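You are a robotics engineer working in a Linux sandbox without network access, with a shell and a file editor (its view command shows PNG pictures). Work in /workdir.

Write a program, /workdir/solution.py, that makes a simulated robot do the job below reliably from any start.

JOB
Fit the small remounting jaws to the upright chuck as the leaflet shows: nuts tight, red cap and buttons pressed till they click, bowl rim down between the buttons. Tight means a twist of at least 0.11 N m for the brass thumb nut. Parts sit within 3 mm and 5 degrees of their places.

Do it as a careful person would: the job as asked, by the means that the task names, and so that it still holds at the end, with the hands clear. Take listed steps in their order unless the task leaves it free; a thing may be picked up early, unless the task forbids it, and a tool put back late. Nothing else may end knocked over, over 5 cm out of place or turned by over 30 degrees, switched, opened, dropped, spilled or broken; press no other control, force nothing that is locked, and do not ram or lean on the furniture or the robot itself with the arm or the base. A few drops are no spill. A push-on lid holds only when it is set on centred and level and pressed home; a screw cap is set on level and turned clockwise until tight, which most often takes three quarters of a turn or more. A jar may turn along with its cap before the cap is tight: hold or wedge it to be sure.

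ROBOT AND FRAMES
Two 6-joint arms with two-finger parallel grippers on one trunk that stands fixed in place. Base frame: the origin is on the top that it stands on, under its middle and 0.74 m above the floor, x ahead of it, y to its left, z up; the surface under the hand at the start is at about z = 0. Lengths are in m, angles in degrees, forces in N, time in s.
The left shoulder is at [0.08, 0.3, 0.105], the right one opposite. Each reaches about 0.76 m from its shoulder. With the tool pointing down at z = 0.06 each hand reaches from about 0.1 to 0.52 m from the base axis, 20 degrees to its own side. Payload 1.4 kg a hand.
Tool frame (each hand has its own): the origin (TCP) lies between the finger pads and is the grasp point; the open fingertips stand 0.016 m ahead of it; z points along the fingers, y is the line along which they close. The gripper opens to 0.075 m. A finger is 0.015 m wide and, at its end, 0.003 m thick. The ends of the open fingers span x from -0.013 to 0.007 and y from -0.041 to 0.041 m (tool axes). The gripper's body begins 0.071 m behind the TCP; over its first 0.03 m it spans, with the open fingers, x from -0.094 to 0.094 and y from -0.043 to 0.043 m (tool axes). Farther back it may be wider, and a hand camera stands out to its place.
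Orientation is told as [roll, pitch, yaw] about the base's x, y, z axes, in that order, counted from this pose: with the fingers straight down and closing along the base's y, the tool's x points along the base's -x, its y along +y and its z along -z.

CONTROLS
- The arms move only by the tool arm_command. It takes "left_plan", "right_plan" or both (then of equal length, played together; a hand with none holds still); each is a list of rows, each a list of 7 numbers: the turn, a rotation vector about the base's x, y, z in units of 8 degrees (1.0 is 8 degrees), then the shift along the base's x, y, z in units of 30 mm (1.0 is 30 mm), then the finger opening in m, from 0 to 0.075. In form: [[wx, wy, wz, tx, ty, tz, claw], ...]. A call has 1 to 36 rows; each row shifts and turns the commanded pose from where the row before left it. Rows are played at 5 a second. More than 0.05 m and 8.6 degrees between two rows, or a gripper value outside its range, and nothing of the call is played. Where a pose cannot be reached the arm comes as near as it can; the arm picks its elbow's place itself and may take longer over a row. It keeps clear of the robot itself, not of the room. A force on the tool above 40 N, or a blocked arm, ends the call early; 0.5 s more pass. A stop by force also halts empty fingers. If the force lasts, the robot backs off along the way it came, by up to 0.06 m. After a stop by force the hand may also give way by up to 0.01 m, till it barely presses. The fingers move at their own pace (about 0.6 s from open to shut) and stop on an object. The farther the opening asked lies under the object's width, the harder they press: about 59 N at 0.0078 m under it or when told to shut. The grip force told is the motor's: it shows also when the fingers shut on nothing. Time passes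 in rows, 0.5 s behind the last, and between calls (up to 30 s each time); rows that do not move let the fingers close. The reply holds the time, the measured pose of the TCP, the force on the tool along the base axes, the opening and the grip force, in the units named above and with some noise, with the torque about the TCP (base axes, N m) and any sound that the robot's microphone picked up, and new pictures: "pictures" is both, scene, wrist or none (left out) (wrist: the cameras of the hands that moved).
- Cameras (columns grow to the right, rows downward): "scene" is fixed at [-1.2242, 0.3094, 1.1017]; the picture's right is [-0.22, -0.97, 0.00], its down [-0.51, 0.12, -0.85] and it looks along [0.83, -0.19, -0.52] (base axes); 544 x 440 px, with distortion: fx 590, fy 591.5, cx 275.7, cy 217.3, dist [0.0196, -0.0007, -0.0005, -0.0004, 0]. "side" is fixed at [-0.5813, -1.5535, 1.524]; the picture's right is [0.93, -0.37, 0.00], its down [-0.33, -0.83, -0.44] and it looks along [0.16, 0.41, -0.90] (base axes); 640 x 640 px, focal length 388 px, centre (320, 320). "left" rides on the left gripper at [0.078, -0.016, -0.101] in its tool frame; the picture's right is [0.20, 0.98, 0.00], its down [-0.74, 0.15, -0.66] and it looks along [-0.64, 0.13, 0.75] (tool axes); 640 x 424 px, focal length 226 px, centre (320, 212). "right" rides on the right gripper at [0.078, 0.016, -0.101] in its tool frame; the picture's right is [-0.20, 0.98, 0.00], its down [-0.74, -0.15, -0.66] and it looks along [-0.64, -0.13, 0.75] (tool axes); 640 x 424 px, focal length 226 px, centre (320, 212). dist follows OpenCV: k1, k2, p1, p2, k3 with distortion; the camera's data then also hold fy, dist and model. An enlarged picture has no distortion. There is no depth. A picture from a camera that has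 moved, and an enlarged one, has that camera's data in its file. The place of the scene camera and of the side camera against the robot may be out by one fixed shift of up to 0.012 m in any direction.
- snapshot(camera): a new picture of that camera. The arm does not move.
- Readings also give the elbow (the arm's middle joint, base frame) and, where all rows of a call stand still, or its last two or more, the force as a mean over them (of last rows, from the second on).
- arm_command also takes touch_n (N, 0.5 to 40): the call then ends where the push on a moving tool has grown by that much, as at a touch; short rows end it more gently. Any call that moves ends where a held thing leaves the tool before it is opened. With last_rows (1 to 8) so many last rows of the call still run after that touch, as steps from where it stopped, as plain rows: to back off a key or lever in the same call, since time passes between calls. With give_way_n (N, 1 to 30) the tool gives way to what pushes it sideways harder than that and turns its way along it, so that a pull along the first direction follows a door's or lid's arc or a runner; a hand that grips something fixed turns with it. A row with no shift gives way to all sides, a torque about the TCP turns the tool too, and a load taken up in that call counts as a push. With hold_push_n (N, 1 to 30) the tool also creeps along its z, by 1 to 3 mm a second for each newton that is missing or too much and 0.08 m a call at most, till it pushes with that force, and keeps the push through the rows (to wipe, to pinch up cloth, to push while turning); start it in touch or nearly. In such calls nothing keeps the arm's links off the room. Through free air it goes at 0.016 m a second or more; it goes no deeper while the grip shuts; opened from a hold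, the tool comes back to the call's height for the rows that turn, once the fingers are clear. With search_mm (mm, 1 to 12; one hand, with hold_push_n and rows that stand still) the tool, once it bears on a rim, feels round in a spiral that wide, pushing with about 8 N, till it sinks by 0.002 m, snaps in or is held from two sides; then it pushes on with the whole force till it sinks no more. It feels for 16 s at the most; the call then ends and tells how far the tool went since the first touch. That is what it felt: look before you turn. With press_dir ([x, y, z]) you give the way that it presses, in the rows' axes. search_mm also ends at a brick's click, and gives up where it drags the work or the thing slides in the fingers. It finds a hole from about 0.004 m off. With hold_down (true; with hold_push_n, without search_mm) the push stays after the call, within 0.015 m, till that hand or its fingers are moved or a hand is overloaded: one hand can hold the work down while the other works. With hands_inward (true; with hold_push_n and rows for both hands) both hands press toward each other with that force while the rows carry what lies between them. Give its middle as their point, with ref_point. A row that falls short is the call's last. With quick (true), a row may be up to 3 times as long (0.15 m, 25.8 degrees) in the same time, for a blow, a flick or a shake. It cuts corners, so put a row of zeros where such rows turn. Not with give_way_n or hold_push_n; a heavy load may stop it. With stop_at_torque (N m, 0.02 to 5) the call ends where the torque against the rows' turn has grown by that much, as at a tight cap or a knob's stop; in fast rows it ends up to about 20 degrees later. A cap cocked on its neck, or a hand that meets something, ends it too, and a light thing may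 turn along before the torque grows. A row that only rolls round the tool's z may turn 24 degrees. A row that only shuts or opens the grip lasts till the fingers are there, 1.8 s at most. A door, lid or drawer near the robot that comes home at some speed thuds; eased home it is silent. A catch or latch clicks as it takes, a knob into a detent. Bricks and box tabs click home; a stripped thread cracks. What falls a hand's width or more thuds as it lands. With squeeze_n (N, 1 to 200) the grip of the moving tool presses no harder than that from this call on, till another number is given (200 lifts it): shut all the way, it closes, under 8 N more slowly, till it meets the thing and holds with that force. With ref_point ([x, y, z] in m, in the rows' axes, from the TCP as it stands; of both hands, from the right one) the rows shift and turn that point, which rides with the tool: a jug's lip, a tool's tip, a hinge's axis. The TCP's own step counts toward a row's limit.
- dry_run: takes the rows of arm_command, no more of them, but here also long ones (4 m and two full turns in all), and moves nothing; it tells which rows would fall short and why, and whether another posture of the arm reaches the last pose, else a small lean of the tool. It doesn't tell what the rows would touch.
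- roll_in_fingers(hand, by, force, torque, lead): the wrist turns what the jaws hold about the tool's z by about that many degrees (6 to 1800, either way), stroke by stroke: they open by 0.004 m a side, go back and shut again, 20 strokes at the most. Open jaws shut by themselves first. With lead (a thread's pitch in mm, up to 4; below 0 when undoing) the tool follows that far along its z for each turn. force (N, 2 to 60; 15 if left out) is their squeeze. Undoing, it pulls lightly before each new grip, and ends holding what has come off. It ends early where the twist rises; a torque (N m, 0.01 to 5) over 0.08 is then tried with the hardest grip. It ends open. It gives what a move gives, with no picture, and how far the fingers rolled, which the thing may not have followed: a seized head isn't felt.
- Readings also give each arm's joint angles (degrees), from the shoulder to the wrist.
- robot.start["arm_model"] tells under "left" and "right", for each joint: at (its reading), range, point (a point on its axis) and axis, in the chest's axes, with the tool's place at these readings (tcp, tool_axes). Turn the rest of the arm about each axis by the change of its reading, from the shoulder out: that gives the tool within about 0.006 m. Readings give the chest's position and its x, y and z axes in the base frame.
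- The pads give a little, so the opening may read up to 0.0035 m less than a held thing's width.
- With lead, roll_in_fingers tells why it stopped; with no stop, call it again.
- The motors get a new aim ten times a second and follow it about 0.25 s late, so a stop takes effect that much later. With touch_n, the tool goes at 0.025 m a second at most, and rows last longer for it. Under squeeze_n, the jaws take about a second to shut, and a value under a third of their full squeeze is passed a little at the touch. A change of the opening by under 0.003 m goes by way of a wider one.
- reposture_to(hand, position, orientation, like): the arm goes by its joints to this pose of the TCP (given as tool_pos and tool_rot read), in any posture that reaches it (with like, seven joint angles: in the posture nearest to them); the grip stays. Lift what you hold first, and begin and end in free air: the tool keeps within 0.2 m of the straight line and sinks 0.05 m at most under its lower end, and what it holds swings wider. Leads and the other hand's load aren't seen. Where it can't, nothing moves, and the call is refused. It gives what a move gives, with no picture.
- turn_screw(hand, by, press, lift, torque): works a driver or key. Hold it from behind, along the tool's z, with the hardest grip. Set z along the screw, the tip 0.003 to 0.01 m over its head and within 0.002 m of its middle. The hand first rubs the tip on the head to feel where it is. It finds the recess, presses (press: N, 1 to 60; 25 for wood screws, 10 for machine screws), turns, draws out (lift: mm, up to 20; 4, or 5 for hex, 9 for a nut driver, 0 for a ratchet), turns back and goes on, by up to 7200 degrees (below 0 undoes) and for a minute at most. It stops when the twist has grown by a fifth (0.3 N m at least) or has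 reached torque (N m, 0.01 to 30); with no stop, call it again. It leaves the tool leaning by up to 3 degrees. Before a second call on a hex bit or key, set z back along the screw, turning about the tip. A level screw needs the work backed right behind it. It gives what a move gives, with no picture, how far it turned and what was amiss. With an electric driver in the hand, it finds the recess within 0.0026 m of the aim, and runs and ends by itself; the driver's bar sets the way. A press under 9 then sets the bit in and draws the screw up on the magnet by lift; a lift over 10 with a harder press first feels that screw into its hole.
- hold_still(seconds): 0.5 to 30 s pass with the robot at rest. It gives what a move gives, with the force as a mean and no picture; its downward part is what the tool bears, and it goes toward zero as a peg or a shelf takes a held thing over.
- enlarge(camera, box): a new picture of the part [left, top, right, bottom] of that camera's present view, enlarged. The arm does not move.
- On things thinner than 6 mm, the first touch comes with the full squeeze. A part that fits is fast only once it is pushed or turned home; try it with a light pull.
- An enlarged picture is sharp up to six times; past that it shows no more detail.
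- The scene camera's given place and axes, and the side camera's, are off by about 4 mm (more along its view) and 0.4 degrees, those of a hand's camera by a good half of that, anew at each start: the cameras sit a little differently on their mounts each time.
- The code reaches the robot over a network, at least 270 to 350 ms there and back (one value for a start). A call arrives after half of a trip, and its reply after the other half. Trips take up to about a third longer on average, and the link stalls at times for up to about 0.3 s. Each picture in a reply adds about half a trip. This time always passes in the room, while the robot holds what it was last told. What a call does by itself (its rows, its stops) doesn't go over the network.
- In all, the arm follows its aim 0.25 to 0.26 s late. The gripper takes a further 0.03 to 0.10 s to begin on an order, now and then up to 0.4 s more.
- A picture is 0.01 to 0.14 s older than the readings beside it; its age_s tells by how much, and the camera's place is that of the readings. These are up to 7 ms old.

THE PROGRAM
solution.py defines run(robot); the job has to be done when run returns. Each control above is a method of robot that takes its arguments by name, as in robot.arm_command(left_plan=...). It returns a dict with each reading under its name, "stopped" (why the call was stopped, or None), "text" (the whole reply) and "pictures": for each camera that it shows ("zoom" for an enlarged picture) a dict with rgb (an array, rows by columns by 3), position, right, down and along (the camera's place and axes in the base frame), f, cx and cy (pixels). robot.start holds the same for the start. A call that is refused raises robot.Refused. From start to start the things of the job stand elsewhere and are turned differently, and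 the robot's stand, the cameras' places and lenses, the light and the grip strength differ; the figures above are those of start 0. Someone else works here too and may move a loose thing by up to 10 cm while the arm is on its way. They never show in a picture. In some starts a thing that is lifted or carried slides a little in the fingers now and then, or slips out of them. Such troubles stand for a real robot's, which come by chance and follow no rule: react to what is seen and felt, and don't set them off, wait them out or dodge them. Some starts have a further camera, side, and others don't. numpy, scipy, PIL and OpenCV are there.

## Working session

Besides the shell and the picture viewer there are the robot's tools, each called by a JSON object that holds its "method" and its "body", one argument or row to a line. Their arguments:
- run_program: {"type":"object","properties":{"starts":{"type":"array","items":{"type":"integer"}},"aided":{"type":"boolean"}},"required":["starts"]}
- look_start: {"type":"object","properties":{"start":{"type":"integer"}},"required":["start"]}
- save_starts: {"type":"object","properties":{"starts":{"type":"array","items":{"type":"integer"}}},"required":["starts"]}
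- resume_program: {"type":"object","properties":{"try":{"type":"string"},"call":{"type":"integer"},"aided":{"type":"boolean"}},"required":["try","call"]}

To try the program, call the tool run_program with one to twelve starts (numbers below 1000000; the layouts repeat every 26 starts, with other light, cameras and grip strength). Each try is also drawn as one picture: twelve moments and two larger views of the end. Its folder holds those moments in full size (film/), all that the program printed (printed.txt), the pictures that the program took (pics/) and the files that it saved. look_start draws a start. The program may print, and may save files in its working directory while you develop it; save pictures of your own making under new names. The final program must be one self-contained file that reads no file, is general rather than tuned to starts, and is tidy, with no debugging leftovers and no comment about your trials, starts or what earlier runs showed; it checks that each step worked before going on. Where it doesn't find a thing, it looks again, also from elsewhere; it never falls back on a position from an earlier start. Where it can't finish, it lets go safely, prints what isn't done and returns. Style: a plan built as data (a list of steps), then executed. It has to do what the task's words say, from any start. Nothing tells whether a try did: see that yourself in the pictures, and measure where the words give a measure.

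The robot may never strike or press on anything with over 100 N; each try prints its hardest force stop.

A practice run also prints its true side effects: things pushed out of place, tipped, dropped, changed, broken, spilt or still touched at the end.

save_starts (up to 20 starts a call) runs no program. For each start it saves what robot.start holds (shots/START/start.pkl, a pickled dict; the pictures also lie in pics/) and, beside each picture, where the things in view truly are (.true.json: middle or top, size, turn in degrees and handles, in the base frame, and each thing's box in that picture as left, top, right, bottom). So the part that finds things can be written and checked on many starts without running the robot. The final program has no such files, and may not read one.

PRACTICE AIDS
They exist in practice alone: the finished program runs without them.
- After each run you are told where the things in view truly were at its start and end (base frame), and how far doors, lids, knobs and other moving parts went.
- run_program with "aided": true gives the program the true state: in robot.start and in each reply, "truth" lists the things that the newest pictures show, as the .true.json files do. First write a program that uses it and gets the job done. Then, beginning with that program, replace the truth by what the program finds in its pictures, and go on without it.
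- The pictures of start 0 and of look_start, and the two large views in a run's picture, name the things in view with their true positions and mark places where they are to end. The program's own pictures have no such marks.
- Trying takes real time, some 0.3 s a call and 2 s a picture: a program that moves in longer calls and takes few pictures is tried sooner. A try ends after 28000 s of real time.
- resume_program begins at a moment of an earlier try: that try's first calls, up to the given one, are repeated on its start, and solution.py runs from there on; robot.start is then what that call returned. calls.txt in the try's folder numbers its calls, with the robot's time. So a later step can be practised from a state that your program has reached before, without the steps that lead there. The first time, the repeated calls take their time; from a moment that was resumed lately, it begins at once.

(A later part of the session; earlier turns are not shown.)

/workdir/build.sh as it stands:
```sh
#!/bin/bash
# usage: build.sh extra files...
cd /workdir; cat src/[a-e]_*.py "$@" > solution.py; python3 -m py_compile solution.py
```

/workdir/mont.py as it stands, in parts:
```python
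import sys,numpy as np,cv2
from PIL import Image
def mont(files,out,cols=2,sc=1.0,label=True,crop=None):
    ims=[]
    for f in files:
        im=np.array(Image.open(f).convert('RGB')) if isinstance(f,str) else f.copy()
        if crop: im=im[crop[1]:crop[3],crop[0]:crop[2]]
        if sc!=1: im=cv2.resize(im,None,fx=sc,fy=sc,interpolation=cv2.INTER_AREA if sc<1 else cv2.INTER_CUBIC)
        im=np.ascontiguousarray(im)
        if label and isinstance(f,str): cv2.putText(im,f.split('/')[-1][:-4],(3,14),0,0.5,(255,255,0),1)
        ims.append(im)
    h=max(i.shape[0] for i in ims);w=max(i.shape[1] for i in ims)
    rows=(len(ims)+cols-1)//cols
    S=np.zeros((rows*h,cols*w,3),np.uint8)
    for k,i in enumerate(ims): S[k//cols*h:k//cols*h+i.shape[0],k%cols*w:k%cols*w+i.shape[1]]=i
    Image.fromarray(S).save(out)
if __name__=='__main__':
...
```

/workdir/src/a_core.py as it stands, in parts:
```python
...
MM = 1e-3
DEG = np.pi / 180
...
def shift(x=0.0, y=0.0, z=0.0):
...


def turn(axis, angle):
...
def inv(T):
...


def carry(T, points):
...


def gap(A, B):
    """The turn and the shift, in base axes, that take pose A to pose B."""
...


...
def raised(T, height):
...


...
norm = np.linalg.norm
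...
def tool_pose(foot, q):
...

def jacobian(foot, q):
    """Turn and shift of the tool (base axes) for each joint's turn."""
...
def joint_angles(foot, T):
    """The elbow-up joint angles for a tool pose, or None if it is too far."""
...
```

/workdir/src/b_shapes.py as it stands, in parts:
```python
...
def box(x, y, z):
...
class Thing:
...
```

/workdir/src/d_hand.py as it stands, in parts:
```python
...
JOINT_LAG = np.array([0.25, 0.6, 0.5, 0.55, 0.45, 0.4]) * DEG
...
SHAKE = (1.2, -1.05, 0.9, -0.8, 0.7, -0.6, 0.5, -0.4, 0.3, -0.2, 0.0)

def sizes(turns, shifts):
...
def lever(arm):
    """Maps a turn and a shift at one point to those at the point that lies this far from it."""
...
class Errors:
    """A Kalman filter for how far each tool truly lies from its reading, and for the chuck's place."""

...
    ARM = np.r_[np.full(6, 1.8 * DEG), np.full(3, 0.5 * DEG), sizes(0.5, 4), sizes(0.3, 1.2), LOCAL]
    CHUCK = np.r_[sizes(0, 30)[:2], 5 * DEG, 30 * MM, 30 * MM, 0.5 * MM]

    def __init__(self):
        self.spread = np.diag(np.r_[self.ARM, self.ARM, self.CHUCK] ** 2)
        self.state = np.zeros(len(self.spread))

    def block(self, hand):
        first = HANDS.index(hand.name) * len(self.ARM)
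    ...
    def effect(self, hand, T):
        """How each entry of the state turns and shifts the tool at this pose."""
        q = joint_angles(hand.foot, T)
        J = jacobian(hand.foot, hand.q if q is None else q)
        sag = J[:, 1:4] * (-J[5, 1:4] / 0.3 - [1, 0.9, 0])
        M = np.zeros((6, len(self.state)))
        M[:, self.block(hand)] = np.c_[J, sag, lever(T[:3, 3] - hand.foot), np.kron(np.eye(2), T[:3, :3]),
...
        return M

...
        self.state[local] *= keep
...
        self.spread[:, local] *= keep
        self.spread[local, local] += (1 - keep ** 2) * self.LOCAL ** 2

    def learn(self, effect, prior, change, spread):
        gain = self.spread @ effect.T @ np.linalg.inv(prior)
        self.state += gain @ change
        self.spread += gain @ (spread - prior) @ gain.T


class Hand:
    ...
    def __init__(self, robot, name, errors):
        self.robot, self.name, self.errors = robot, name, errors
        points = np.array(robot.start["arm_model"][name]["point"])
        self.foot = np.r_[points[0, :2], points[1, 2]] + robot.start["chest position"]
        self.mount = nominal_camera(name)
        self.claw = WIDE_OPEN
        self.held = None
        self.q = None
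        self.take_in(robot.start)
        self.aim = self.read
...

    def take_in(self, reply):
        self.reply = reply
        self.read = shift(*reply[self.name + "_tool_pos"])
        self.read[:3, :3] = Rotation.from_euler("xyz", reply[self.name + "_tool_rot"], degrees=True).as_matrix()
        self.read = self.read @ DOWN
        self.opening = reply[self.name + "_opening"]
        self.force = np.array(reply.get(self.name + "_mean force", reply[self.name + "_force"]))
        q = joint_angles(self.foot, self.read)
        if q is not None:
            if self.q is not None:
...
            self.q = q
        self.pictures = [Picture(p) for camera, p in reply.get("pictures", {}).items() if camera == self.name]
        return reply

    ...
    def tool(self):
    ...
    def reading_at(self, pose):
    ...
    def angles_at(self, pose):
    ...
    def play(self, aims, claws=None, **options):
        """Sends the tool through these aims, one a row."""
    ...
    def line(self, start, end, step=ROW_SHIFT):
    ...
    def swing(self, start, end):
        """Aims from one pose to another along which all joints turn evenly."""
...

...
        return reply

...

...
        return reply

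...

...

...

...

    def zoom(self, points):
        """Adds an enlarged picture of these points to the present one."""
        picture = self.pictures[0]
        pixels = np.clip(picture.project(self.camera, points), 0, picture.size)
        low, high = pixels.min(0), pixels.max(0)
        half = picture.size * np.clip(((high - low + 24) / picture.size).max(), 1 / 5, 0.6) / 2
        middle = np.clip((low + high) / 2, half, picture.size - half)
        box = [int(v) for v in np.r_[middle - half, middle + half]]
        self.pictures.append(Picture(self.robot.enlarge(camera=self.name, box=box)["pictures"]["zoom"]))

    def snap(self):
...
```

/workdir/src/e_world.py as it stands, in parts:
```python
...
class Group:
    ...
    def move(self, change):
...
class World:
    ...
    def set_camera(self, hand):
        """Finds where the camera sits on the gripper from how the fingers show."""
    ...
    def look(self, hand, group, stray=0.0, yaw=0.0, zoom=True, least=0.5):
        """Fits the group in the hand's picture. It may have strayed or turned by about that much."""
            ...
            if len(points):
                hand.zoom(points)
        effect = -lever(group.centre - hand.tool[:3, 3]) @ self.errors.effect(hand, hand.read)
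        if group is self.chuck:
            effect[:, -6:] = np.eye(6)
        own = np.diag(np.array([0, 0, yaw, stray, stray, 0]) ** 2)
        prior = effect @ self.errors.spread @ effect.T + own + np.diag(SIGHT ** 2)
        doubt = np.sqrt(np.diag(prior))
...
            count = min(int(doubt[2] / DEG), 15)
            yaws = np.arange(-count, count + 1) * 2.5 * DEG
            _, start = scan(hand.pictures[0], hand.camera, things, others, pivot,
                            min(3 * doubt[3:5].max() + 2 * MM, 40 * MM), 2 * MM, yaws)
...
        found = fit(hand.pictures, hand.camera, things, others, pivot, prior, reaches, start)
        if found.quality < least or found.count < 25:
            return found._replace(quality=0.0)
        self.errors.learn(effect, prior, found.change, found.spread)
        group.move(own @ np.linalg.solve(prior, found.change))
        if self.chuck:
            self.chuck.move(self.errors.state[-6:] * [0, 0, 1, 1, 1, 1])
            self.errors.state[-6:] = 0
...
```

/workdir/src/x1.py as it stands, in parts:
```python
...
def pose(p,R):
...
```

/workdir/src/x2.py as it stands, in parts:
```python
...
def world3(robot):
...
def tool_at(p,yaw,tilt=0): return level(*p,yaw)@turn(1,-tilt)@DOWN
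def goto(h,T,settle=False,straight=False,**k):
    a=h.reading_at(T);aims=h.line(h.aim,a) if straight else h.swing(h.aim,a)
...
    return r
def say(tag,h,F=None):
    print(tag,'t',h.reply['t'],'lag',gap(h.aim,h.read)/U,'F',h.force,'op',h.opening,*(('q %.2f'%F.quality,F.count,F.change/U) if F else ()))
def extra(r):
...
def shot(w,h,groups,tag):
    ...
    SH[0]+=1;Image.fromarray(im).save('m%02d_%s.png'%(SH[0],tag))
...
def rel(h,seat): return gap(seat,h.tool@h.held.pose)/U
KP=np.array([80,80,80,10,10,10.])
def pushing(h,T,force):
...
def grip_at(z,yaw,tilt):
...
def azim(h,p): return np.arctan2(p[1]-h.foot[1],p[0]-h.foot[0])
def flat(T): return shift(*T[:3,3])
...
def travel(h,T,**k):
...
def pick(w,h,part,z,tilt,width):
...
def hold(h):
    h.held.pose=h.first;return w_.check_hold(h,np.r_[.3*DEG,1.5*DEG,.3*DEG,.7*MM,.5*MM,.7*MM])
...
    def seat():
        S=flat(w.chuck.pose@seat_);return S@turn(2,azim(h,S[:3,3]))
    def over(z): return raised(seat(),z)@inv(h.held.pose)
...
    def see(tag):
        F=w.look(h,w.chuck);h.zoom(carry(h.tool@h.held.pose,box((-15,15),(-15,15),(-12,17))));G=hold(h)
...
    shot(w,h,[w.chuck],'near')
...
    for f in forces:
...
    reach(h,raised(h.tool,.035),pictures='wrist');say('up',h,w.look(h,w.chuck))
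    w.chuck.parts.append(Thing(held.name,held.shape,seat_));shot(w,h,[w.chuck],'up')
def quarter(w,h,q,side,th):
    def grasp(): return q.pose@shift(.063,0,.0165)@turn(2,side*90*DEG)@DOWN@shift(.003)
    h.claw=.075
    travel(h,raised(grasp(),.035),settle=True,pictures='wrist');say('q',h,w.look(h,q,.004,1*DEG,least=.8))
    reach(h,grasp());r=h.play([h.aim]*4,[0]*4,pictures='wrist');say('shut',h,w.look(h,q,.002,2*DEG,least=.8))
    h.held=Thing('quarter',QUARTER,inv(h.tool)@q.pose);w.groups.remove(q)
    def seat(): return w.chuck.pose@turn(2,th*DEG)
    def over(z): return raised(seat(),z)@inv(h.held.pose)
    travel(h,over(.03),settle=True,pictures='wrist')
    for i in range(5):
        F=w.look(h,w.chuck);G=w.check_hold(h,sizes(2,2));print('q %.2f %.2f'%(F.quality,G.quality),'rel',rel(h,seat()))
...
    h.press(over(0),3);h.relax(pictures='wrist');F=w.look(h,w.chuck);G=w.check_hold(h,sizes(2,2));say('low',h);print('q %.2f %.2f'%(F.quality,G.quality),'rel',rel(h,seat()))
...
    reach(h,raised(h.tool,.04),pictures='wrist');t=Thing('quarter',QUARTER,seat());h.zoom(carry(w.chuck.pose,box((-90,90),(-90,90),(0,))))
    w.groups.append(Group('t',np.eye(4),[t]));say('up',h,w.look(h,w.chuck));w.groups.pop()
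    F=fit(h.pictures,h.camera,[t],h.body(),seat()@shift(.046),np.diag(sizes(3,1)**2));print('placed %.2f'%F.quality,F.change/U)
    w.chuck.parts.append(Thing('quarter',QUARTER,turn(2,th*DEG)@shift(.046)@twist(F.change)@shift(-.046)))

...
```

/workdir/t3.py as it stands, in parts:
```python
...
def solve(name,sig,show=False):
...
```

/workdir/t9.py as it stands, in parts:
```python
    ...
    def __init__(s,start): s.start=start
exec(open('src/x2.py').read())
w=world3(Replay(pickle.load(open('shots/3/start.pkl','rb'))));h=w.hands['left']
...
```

```bash
cd /workdir; d=$(ls -d runs/* | tail -1); head -36 $d/printed.txt; python3 mont.py v/a.png 3 0.7 $d/m*.png
```

```text
chuck t 3.2 lag [-0.13  1.25 -0.81 -0.8   0.   -0.1 ] F [0.9 0.3 1. ] op 0.075 q 0.80 154 [ 1.38 -1.93  0.71  0.04  6.57  1.22]
board t 9.1 lag [-0.7  0.1 -0.3  3.5 -1.7 -1. ] F [ 0.7 -1.9  1.1] op 0.075 q 0.92 790 [-0.83  2.19 -0.46 -5.39  0.24  0.23]
hover t 17.0 lag [-0.01  0.05  0.12  0.57  0.55 -0.11] F [ 1.1 -1.3  0.4] op 0.03 q 0.89 703 [-0.56  0.14  0.19  1.47 -0.48 -0.11]
down t 19.7 lag [-0.08 -0.54  0.15  0.41 -0.86  4.77] F [ 0.4 -1.8  0. ] op 0.03 q 0.88 652 [-0.12  0.12  0.09  0.01 -0.25 -0.16]
[ 0.06  0.11  0.05 -0.65  0.41 -0.54]
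shut t 22.6 lag [ 0.01 -0.52  0.18  0.01 -0.96  5.77] F [-0.14 -0.29  1.65] op 0.0125 q 0.87 655 [ 0.06 -0.03  0.08 -0.16  0.16  0.  ]
[] 50.9
[]
lift t 25.3 lag [ 0.34  0.5   0.03  0.06 -0.09 -6.92] F [-0.1 -0.5 -1. ] op 0.0125 q 0.73 30 [-0.02 -0.38  0.01  0.98  0.15  0.57]
far t 34.3 lag [ 0.75 -0.05  0.11  2.47  0.41 -5.92] F [ 0.   0.7 -1.3] op 0.0125 q 0.72 137 [-0.69  0.37 -0.64  9.23  2.18  4.26]
   hold 0.76 31 [-0.02 -0.05  0.01  0.95  0.11  0.6 ] rel [ 1.7  -0.2  -0.85 -6.8  -1.54 12.78] tip [-6.77 -1.3   4.78] []
near t 37.2 lag [ 1.15  0.46 -0.01 -1.32  0.45 -7.88] F [-0.4 -0.1 -0.7] op 0.0125 q 0.00 90 [0.07 0.09 0.29 1.09 1.   0.03]
   hold 0.73 30 [-0.03 -0.32  0.01  0.95  0.11  0.59] rel [ 0.14  0.34  0.1  -0.51  0.55  6.63] tip [-0.56  0.57 -1.37] []
near t 39.9 lag [ 0.33  0.62  0.26 -1.08  0.49 -8.06] F [-0.8  0.9 -1.2] op 0.0125 q 0.68 132 [-0.07  0.02  0.04  0.99  0.4   0.2 ]
   hold 0.73 30 [-0.03 -0.4   0.01  0.95  0.11  0.65] rel [ 0.48  0.07 -0.09 -1.6   1.07  6.93] tip [-1.61  1.14 -1.07] []
near t 42.6 lag [ 0.44 -0.21 -0.13 -1.21  0.24 -4.52] F [-0.3  1.4  0. ] op 0.0125 q 0.68 136 [ 0.02  0.17  0.05  0.55  0.55 -0.43]
   hold 0.73 30 [-0.03 -0.27  0.01  0.97  0.12  0.6 ] rel [ 0.48  0.23 -0.11 -1.27  0.93  8.85] tip [-1.31  0.99  0.85] []
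near t 45.3 lag [ 0.93  0.38 -0.15 -2.03  0.46 -6.01] F [ 0.8 -0.5  0.1] op 0.0125 q 0.73 150 [-0.08  0.06  0.04  0.43  0.15  0.1 ]
   hold 0.71 29 [-0.02  0.12  0.01  0.95  0.12  0.52] rel [ 0.15  0.03  0.13 -0.21 -1.25 13.31] tip [-0.22 -1.23  5.31] []
low t 48.4 lag [ 0.55 -0.09  0.29 -1.18 -0.03 -2.61] F [ 1.6 -2.6  1.9] op 0.0125 q 0.73 132 [-0.07  0.04  0.09  0.08 -0.16 -0.1 ]
   hold 0.46 18 [-0.02  0.08 -0.   -0.22  0.28  0.  ] rel [-0.22 -0.29 -0.07 -0.03 -0.69  0.92] tip [ 0.01 -0.72 -7.08] []
push5 t 51.8 lag [-3.15 -1.99 -0.15  4.15 -8.42 17.87] F [-1.4   1.03  3.89] op 0.0125 q 0.66 118 [ 0.04 -0.02  0.04 -0.18  0.34 -0.75]
   hold 0.44 17 [-0.03  0.2   0.   -0.27  0.25  0.02] rel [ 0.07 -0.21 -0.14 -0.14 -0.28  0.45] tip [-0.11 -0.27 -7.55] []
push10 t 55.2 lag [ -6.22  -3.64  -0.17   8.95 -17.19  33.46] F [ 0.68 -1.46  9.9 ] op 0.0125 q 0.00 68 [-0.06 -0.06  0.04  0.11  0.23 -0.1 ]
   hold 0.46 18 [-0.03  0.08 -0.   -0.25  0.28  0.01] rel [ 0.24 -0.11 -0.14 -0.34  0.21 -1.46] tip [-0.33  0.24 -9.46] ['heard: snap']
push15 t 58.2 lag [ -9.19  -5.46  -0.21  13.78 -26.34  48.82] F [-0.49  0.09 14.05] op 0.0125 q 0.00 57 [ 0.03 -0.04  0.05 -0.13  0.31 -0.22]
   hold 0.44 17 [-0.02  0.02 -0.   -0.28  0.28  0.06] rel [ 0.51 -0.17 -0.17 -0.7   0.71 -2.27] tip [ -0.68   0.78 -10.27] []
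push20 t 61.3 lag [-12.25  -7.11  -0.29  19.03 -36.02  63.38] F [-0.16 -0.71 19.1 ] op 0.0125 q 0.00 40 [ 0.02 -0.04 -0.16  0.13  0.31 -0.09]
   hold 0.41 16 [-0.03  0.03 -0.   -0.29  0.28  0.06] rel [ 0.68 -0.07 -0.27 -1.03  1.18 -2.99] tip [ -1.02   1.28 -10.99] []
push25 t 64.6 lag [-14.84  -8.59  -0.35  23.78 -44.68  75.12] F [-1.87  1.33 22.34] op 0.0125 q 0.00 20 [ 0.   -0.01  0.1  -0.23 -0.01 -0.09]
   hold 0.44 17 [-0.02  0.03 -0.   -0.26  0.28  0.03] rel [ 1.34  0.19 -0.32 -2.17  3.35 -5.64] tip [ -2.19   3.53 -13.64] []
Traceback (most recent call last):
```

View /workdir/v/a.png

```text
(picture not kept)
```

```bash
cd /workdir
python3 - <<'E'
s=open('src/d_hand.py').read()
s=s.replace('''SHAKE = (''','''JOINT_PLAY = np.array([0.35, 0.02, 0.02, 0.2, 0.17, 0.15]) * DEG
JOINT_STIFFNESS = np.array([80, 80, 80, 10, 10, 10])
SHAKE = (''')
s=s.replace('''    LOCAL = sizes(0.25, 0.8)
''','''    LOCAL = np.r_[JOINT_PLAY / 2, sizes(0.25, 0.8)]
''')
s=s.replace("np.kron(np.eye(2), T[:3, :3]), np.eye(6)]","np.kron(np.eye(2), T[:3, :3]),\n                                       J, np.eye(6)]")
a=s.index('    def drift(');b=s.index('    def learn(')
s=s[:a]+'''    def drift(self, hand, turns):
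        """What was learnt about one posture fades as the joints turn away from it."""
        local = self.block(hand)[-len(self.LOCAL):]
        keep = np.exp(-np.r_[abs(turns) / JOINT_PLAY / 2 + 0.1, np.full(6, norm(turns) / (60 * DEG))])
        self.state[local] *= keep
        self.spread[local] *= keep[:, None]
        self.spread[:, local] *= keep
        self.spread[local, local] += (1 - keep ** 2) * self.LOCAL ** 2

'''+s[b:]
s=s.replace("self.errors.drift(self, norm(q - self.q))","self.errors.drift(self, q - self.q)")
s=s.replace('''        self.aim = self.read

    def take_in''','''        self.aim = self.read
        self.lead = np.array([-JOINT_LAG, JOINT_LAG])

    def take_in''')
a=s.index('    def shake(');b=s.index('    def zoom(')
s=s[:a]+'''    def settle(self, aims, **options):
        """Ends these aims by rocking every joint less and less, which frees it from its friction."""
        q = joint_angles(self.foot, aims[-1]) - self.lead.mean(0) * 0
        rocking = [tool_pose(self.foot, q + a * DEG * np.array([0.5, 1, -1, 1, 0.9, 0.8])) for a in SHAKE]
        reply = self.play(aims + rocking, **options)
        self.lead = q - self.q + [-JOINT_LAG, JOINT_LAG]
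        return reply

    def drive(self, path, **options):
        """Turns the joints through these angles, leading each by as much as it is known to trail."""
        start, way = self.q, np.sign(path[-1] - self.q) * (abs(path[-1] - self.q) > 0.03 * DEG)
        lead = self.lead.mean(0) + way * (self.lead[1] - self.lead[0]) / 2
        aims = [tool_pose(self.foot, q + lead) for q in path]
        reply = self.play(self.line(self.aim, aims[0]) + aims[1:] + aims[-1:], **options)
        return reply, way, start

    def steer(self, path, **options):
        """As drive, through free air: how far each joint then trails is kept for the next move."""
        reply, way, start = self.drive(path, **options)
        if not reply["stopped"]:
            for j in np.flatnonzero(way):
                self.lead[int(way[j] > 0), j] += 0.7 * np.clip(path[-1][j] - self.q[j], -0.4 * DEG, 0.4 * DEG)
        return reply

    def straight(self, pose, step=12 * MM):
        return [joint_angles(self.foot, T) for T in self.line(self.read, self.reading_at(pose), step)]

    def press(self, pose, force, **options):
        """Aims beyond the pose by as much as it takes to push straight down with this force."""
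        q = self.angles_at(pose)
        q = q + self.lead.mean(0) - jacobian(self.foot, q)[5] * force / JOINT_STIFFNESS
        aims = self.line(self.aim, tool_pose(self.foot, q), 10 * MM)
        return self.play(aims + aims[-1:] * 2, **options)

    def relax(self, **options):
        """Stops pushing."""
        aims = self.line(self.aim, tool_pose(self.foot, self.q + self.lead.mean(0)), 15 * MM)
        return self.play(aims, **options)

    def grip(self, claw, **options):
        return self.play([self.aim] * 3, [claw] * 3, **options)

'''+s[b:]
open('src/d_hand.py','w').write(s)
s=open('src/e_world.py').read()
s=s.replace("""        start, reaches = None, (2.5, 1.5, 0.8, 0.6)
        if doubt[3:5].max() > 1.5 * MM:""","""        start, reaches = None, (3.5, 2.5, 1.5, 0.8, 0.6)
        if doubt[3:5].max() > 2 * MM:""").replace("reaches = (4, 4, 3) + reaches","reaches = (4, 4) + reaches")
open('src/e_world.py','w').write(s)

s=open('src/x2.py').read()
a=s.index('def goto(');b=s.index('def say(')
s=s[:a]+'''def goto(h,T,settle=False,straight=False,**k):
    a=h.reading_at(T);aims=h.line(h.aim,a) if straight else h.swing(h.aim,a)
    r=h.settle(aims,**k) if settle else h.play(aims+[a],**k)
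    if r['stopped'] or 'out of reach' in r['text']: print('!!',r['stopped'])
    return r
'''+s[b:]
a=s.index('def reach(');b=s.index('def rel(')
s=s[:a]+'''def reach(h,T,step=.012,**k): return h.steer(h.straight(T,step),**k)
def landing(h,tip,mouth):
    """error of the tip at the mouth's height if only the shoulder turns, and that turn"""
    p=carry(h.tool@h.held.pose,tip);J=lever(p-h.tool[:3,3])@jacobian(h.foot,h.q)
    a=(mouth[2]-p[2])/J[5,1]
    return (p+J[3:,1]*a-mouth)[:2],a,J,p[2]-mouth[2]
def nudge(h,e,J,yaw=None):
    dq=np.zeros(6)
    if yaw is None: dq[3:5]=-np.linalg.solve(J[3:5,3:5],e)
    else: dq[3:]=-np.linalg.solve(J[2:5,3:],np.r_[yaw,e])
    q0=h.q;h.steer([h.q+dq],pictures='wrist');print('     nudge',dq/DEG,(h.q-q0)/DEG)
'''+s[b:]
a=s.index('def place(');b=s.index('def quarter(')
s=s[:a]+'''def place(w,h,seat_,depth,forces,width,off=(0,0),release=True):
    def seat():
        S=flat(w.chuck.pose@seat_);return S@turn(2,azim(h,S[:3,3]))
    def over(z): return raised(seat(),z)@inv(h.held.pose)
    nut=h.held.name=='nut';tip=[0,0,0 if nut else -depth]
    def mouth(): return carry(seat(),[off[0],off[1],depth*nut])
    def see(tag):
        F=w.look(h,w.chuck);h.zoom(carry(h.tool@h.held.pose,box((-15,15),(-15,15),(-12,17))));G=hold(h)
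        print(tag,'t',h.reply['t'],'F',h.force,'q %.2f'%F.quality,F.change/U,'hold %.2f'%G.quality,G.change/U,'tilt',rel(h,seat())[:2],'tip',carry(inv(seat())@h.tool@h.held.pose,tip)/MM,extra(h.reply))
    travel(h,over(depth+.018),settle=True,pictures='wrist');see('far')
    reach(h,over(depth+.006),pictures='wrist')
    for i in range(6):
        see('near');e,a,J,z=landing(h,tip,mouth())
        if norm(e)<.35*MM: break
        nudge(h,e,J)
    shot(w,h,[w.chuck],'near')
    d=np.eye(6)[1]*(z+.003)/-J[5,1]
    h.drive([h.q+d*k for k in(.4,.7,1)],pictures='wrist');see('in');shot(w,h,[w.chuck],'in')
    for f in forces:
        r=h.press(over(0),f);print('push',f,h.force,rel(h,seat()),extra(r))
        if 'snap' in r['text']: break
    h.relax(pictures='wrist');see('relax');shot(w,h,[w.chuck],'pushed')
    if not release: return
    h.grip(width+.008);held=h.held;h.held=None
    reach(h,raised(h.tool,.035),pictures='wrist');say('up',h,w.look(h,w.chuck))
    w.chuck.parts.append(Thing(held.name,held.shape,seat_));shot(w,h,[w.chuck],'up')
'''+s[b:]
s=s.replace("""        if i and norm(rel(h,seat())[3:5])<.5: break
        reach(h,over(.021),pictures='wrist')
    reach(h,over(0),step=.005,pictures='wrist');""","""        e,a,J,z=landing(h,[.046,0,0],carry(seat(),[.046,0,.017]));yaw=rel(h,seat())[2]*DEG;print('   e',e/MM,z/MM)
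        if i and norm(e)<.35*MM and abs(yaw)<.4*DEG: break
        if i: nudge(h,e,J,yaw)
        else: reach(h,over(.022),pictures='wrist')
    d=np.eye(6)[1]*(z+.003)/-J[5,1];h.drive([h.q+d*k for k in(.4,.7,1)])
    h.press(over(0),3);h.relax(pictures='wrist');""").replace("h.play([h.read]*2);h.play([h.aim]*3,[.066]*3);h.held=None","h.grip(.066);h.held=None")
s+='''
def dump(w,name):
    st=dict(chuck=w.chuck.pose,parts=[(p.name,p.pose) for p in w.chuck.parts],board=w.board.pose,state=w.errors.state,spread=w.errors.spread,h={n:(h.mount,h.aim,h.claw,h.lead) for n,h in w.hands.items()})
    pickle.dump(st,open(name,'wb'))
'''
open('src/x2.py','w').write(s)
E
cat > src/x3.py <<'E'
def run(robot):
    global w_
    w=w_=world3(robot);R=w.hands['right'];L=w.hands['left']
    w.set_camera(R);w.set_camera(L)
    goto(R,tool_at([.31,-.2,.14],35*DEG),pictures='wrist');say('chuck',R,w.look(R,w.chuck))
    goto(L,tool_at([.3,.17,.14],0),pictures='wrist');say('board',L,w.look(L,w.board,.003,DEG))
    P=w.board.parts[:]
    quarter(w,R,w.qs[0],-1,90);travel(R,tool_at([.3,-.4,.14],0))
    pick(w,L,P[4],.003,20*DEG,.022);place(w,L,turn(2,90*DEG)@shift(.046,0,.012),.005,(3,),.022)
    travel(L,tool_at([.3,.25,.14],0))
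    def nut(): return flat(w.chuck.pose@turn(2,90*DEG)@shift(.046,0,.012))
    def g(): return nut()@grip_at(.006,35*DEG,0)
    R.claw=.036;travel(R,raised(g(),.03),settle=True,pictures='wrist');say('nut',R,w.look(R,w.chuck));R.zoom(carry(nut(),box((-15,15),(-15,15),(0,20))));shot(w,R,[w.chuck],'nut')
    reach(R,g(),pictures='wrist');say('nut',R,w.look(R,w.chuck));print(gap(g(),R.tool)/U)
    dump(w,'state.pkl')
    for i in range(2):
        r=robot.roll_in_fingers(hand='right',by=1800,force=15,torque=.14,lead=1);R.take_in(r);print(r['t'],extra(r),r['stopped'],gap(g(),R.tool)/U)
        R.snap();R.zoom(carry(nut(),box((-15,15),(-15,15),(0,20))));shot(w,R,[w.chuck],'rolled')
        if 'tight' in r['text'] or 'twist' in r['text']: break
E
./build.sh src/x2.py src/x3.py
```

```text
(no output)
```

{"method": "run_program", "body": {
  "starts": [3]
}}

```text
start 3: the program ran to its end; ended at 234 s after 90 calls; force stops 0; side effects: rj nut3 on the floor; picture: runs/013_start3/film.png
truly, at the start (base frame, m): small plywood quarter middle [0.213, -0.364, 0.006], turned 2.0 degrees; small plywood quarter middle [0.17, -0.036, 0.006], turned 151.0 degrees; small plywood quarter middle [0.394, -0.261, 0.006], turned -69.0 degrees; small plywood quarter middle [0.439, 0.074, 0.006], turned -90.0 degrees; rough ash bowl middle [0.551, 0.264, 0.032], turned -109.0 degrees; red dust cap middle [0.317, 0.084, 0.023], turned -81.0 degrees; brass thumb nut middle [0.233, 0.244, 0.025], turned -127.0 degrees; black jaw button middle [0.291, 0.25, 0.021], turned -81.0 degrees; black jaw button middle [0.333, 0.256, 0.021], turned -81.0 degrees; brass thumb nut middle [0.256, 0.202, 0.025], turned -81.0 degrees; black jaw button middle [0.298, 0.208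, 0.021], turned -81.0 degrees; black jaw button middle [0.339, 0.215, 0.021], turned -81.0 degrees; brass thumb nut middle [0.262, 0.161, 0.025], turned -81.0 degrees; black jaw button middle [0.304, 0.167, 0.021], turned -81.0 degrees; black jaw button middle [0.345, 0.173, 0.021], turned -81.0 degrees; brass thumb nut middle [0.269, 0.119, 0.025], turned -81.0 degrees
truly, at the end (base frame, m): small plywood quarter middle [0.213, -0.364, 0.006], turned 2.0 degrees; small plywood quarter middle [0.17, -0.036, 0.006], turned 151.0 degrees; small plywood quarter middle [0.379, -0.26, 0.006], turned -70.0 degrees; small plywood quarter middle [0.439, 0.074, 0.006], turned -90.0 degrees; rough ash bowl middle [0.551, 0.264, 0.032], turned -109.0 degrees; red dust cap middle [0.317, 0.084, 0.023], turned -81.0 degrees; brass thumb nut middle [0.233, 0.244, 0.025], turned -127.0 degrees; black jaw button middle [0.291, 0.25, 0.021], turned -81.0 degrees; black jaw button middle [0.333, 0.256, 0.021], turned -81.0 degrees; brass thumb nut middle [0.256, 0.202, 0.025], turned -81.0 degrees; black jaw button middle [0.298, 0.208, 0.021], turned -81.0 degrees; black jaw button middle [0.339, 0.215, 0.021], turned -81.0 degrees; brass thumb nut middle [0.262, 0.161, 0.025], turned -81.0 degrees; black jaw button middle [0.304, 0.167, 0.021], turned -81.0 degrees; black jaw button middle [0.345, 0.173, 0.021], turned -81.0 degrees; black jaw button middle [0.31, 0.125, 0.021], turned -81.0 degrees
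 -0.47] tilt [-0.13 -0.05] tip [ 0.87 -0.61 11.03] []
     nudge [0.   0.   0.   0.15 0.2  0.  ] [ 0.03  0.01 -0.03  0.12  0.32  0.07]
near t 80.5 F [ 0.6 -1.7  0.2] q 0.00 [-0.93  0.33  0.1   7.61  0.07  4.8 ] hold 0.95 [-0.03 -0.53  0.01  0.34  0.26 -0.45] tilt [ 0.09 -0.23] tip [ 0.48  0.57 11.03] []
     nudge [ 0.    0.    0.    0.07 -0.17  0.  ] [-0.01 -0.01  0.08  0.13 -0.09  0.01]
near t 83.1 F [ 1.2  0.1 -0.4] q 0.00 [-0.9   0.32  0.22  7.3  -0.46  4.48] hold 0.95 [-0.03 -0.53  0.    0.34  0.26 -0.46] tilt [ 0.2  -0.05] tip [-0.43  0.14 10.59] []
     nudge [ 0.    0.    0.   -0.13 -0.05  0.  ] [-0.04  0.04 -0.18 -0.07  0.01  0.04]
near t 85.8 F [ 2.  -2.4  1.3] q 0.00 [-0.81  0.24  0.75  7.19 -0.84  4.97] hold 0.95 [-0.03 -0.53  0.01  0.34  0.26 -0.45] tilt [ 0.04 -0.16] tip [ 0.64 -0.16 11.22] []
     nudge [0.   0.   0.   0.1  0.05 0.  ] [-0.03 -0.05  0.12 -0.07  0.28 -0.06]
near t 88.5 F [ 0.4 -0.6  0.2] q 0.00 [-0.72  0.21  0.26  7.45 -0.36  5.06] hold 0.95 [-0.03 -0.53  0.01  0.33  0.26 -0.44] tilt [ 0.19 -0.39] tip [ 0.45  0.53 11.03] []
     nudge [ 0.    0.    0.    0.06 -0.16  0.  ] [-0.01 -0.01  0.12 -0.01 -0.2   0.01]
near t 91.1 F [ 0.8 -0.1 -1.2] q 0.00 [-0.83  0.34  0.55  7.01 -0.81  4.48] hold 0.95 [-0.03 -0.52  0.01  0.33  0.26 -0.45] tilt [ 0.18 -0.18] tip [-0.02 -0.2  10.51] []
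in t 94.3 F [-1.7  1.1  0.7] q 0.00 [-0.82  0.42  0.11  7.29 -0.71  4.07] hold 0.95 [-0.03 -0.53  0.    0.33  0.26 -0.44] tilt [ 0.31 -0.2 ] tip [ 0.26 -0.25 10.1 ] []
push 3 [ 0.61 -1.54  7.3 ] [-0.25 -0.45  0.2   0.42 -0.01  9.87] []
relax t 98.7 F [-0.1  1.3 -1.5] q 0.00 [-0.61  0.2   0.81  7.77 -0.73  4.65] hold 0.94 [-0.03 -0.52  0.01  0.33  0.26 -0.45] tilt [-0.36 -0.64] tip [ 0.37  0.32 10.7 ] []
up t 103.5 lag [-0.8   0.26 -0.71  4.05 -2.16  2.03] F [-0.2 -0.3  0. ] op 0.0299 q 0.00 127 [-0.67  0.16  0.49  7.55 -0.98  4.22]
nut t 118.0 lag [-0.37 -0.01  0.02 -0.97 -0.94  0.57] F [-0.9 -0.7 -1.2] op 0.0358 q 0.00 170 [ 0.13 -0.02 -0.02 -0.21  0.05 -0.07]
nut t 121.2 lag [-1.27  0.32 -0.23 -1.13 -0.46 -0.08] F [1.4 1.2 1.1] op 0.0358 q 0.00 176 [ 0.28 -0.05 -0.12  0.43  0.04 -0.44]
[-0.13  0.16 -0.08  0.29  0.24  0.6 ]
229.7 ['fingers rolled: 107.0', 'strokes: 4', 'stopped: the grip shut on nothing'] the grip shut on nothing [   0.71    0.87 -100.25   -0.12   -2.85    4.97]
233.3 ['fingers rolled: 0.0', 'strokes: 0', 'stopped: the jaws are shut, and hold nothing'] the jaws are shut, and hold nothing [   0.6     0.9  -100.24   -0.22   -2.95    4.88]
```

```bash
cd /workdir; d=$(ls -d runs/* | tail -1); head -24 $d/printed.txt; python3 mont.py v/a.png 3 0.7 $d/m*.png
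```

```text
chuck t 3.1 lag [ 0.04  1.   -0.7  -1.4   0.1   0.2 ] F [1.3 0.6 1.2] op 0.075 q 0.78 147 [ 1.4  -2.01  0.73  0.32  6.78  1.28]
board t 6.6 lag [-1.   0.2 -0.2  3.8 -1.6 -0.9] F [ 2.1 -0.7  0.9] op 0.075 q 0.91 784 [-0.77  2.14 -0.46 -5.22  0.3   0.21]
q t 16.4 lag [ 0.04 -0.07  0.21  0.06  0.81  0.03] F [-0.9 -1.4 -0.2] op 0.075 q 1.00 182 [-0.18 -0.04  0.79 -9.57 -1.52 -1.84]
shut t 21.1 lag [ 0.58 -0.5  -0.    2.29  3.16  6.38] F [0.75 0.65 2.92] op 0.0592 q 0.96 159 [ 0.   -0.13 -0.79  2.13 -1.5  -0.32]
!! stopped in row 5 (right hand): the held thing left the tool; the commanded pose is now the measured one
q 0.78 0.13 rel [-0.44 -0.12  0.1  -0.43 -3.73 30.81]
   e [-0.56 -3.79] 13.459628911191166
q 0.77 0.13 rel [ 0.03 -0.5   0.02  0.84 -0.25 23.59]
   e [ 0.7  -0.37] 6.621639842031166
     nudge [ 0.    0.    0.    0.06  0.23 -0.03] [-0.06 -0.13  0.11  0.1   0.35 -0.05]
q 0.78 0.12 rel [ 0.31 -0.3  -0.07 -0.    0.41 23.65]
   e [-0.07  0.29] 6.901971103802598
low t 40.0 lag [-0.41  0.34  0.01 -2.16 -1.03 -0.48] F [-1.6 -0.9  0.4] op 0.0
q 0.72 0.14 rel [-1.33  1.17  0.01 -1.96 -1.6  -6.19]
up t 44.6 lag [ 0.01  0.54 -0.27 -0.9   3.08 -4.92] F [-0.8  0.3 -1.5] op 0.0655 q 0.73 152 [ 0.    0.    0.01  0.56 -0.22 -0.01]
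placed 0.07 [-1.67 -0.76  0.72 -0.34  0.34 -0.06]
hover t 58.2 lag [-0.81  0.32 -0.71  2.46 -0.59 -0.97] F [0.4 0.1 0.4] op 0.0381 q 0.86 635 [-0.54  0.29  0.15  1.41 -0.15 -1.13]
down t 60.9 lag [-1.56  0.24 -0.71  2.95 -2.4   3.37] F [1.3 0.4 2.5] op 0.0381 q 0.82 512 [-0.04  0.06 -0.09 -0.6  -1.18 -0.14]
[-0.18 -0.05  0.28  0.5  -0.13 -0.17]
shut t 63.7 lag [-1.47  0.25 -0.78  2.95 -2.    3.37] F [0.07 0.36 1.43] op 0.0208 q 0.75 469 [-0.02  0.02 -0.04  0.13 -0.12  0.03]
[] 51.0
[]
lift t 66.4 lag [-0.41  0.95 -0.6   0.51  0.55 -6.85] F [ 0.  -0.1 -1.2] op 0.0208 q 0.89 59 [ 0.01 -0.55 -0.01  0.31  0.26 -0.38]
far t 75.1 F [-1.2  1.3 -0.8] q 0.00 [-0.67  0.18  0.66  7.52 -0.73  4.58] hold 0.92 [ 0.   -0.51 -0.01  0.33  0.25 -0.44] tilt [0.24 1.11] tip [ 2.57  1.85 18.97] []
```

View /workdir/v/a.png

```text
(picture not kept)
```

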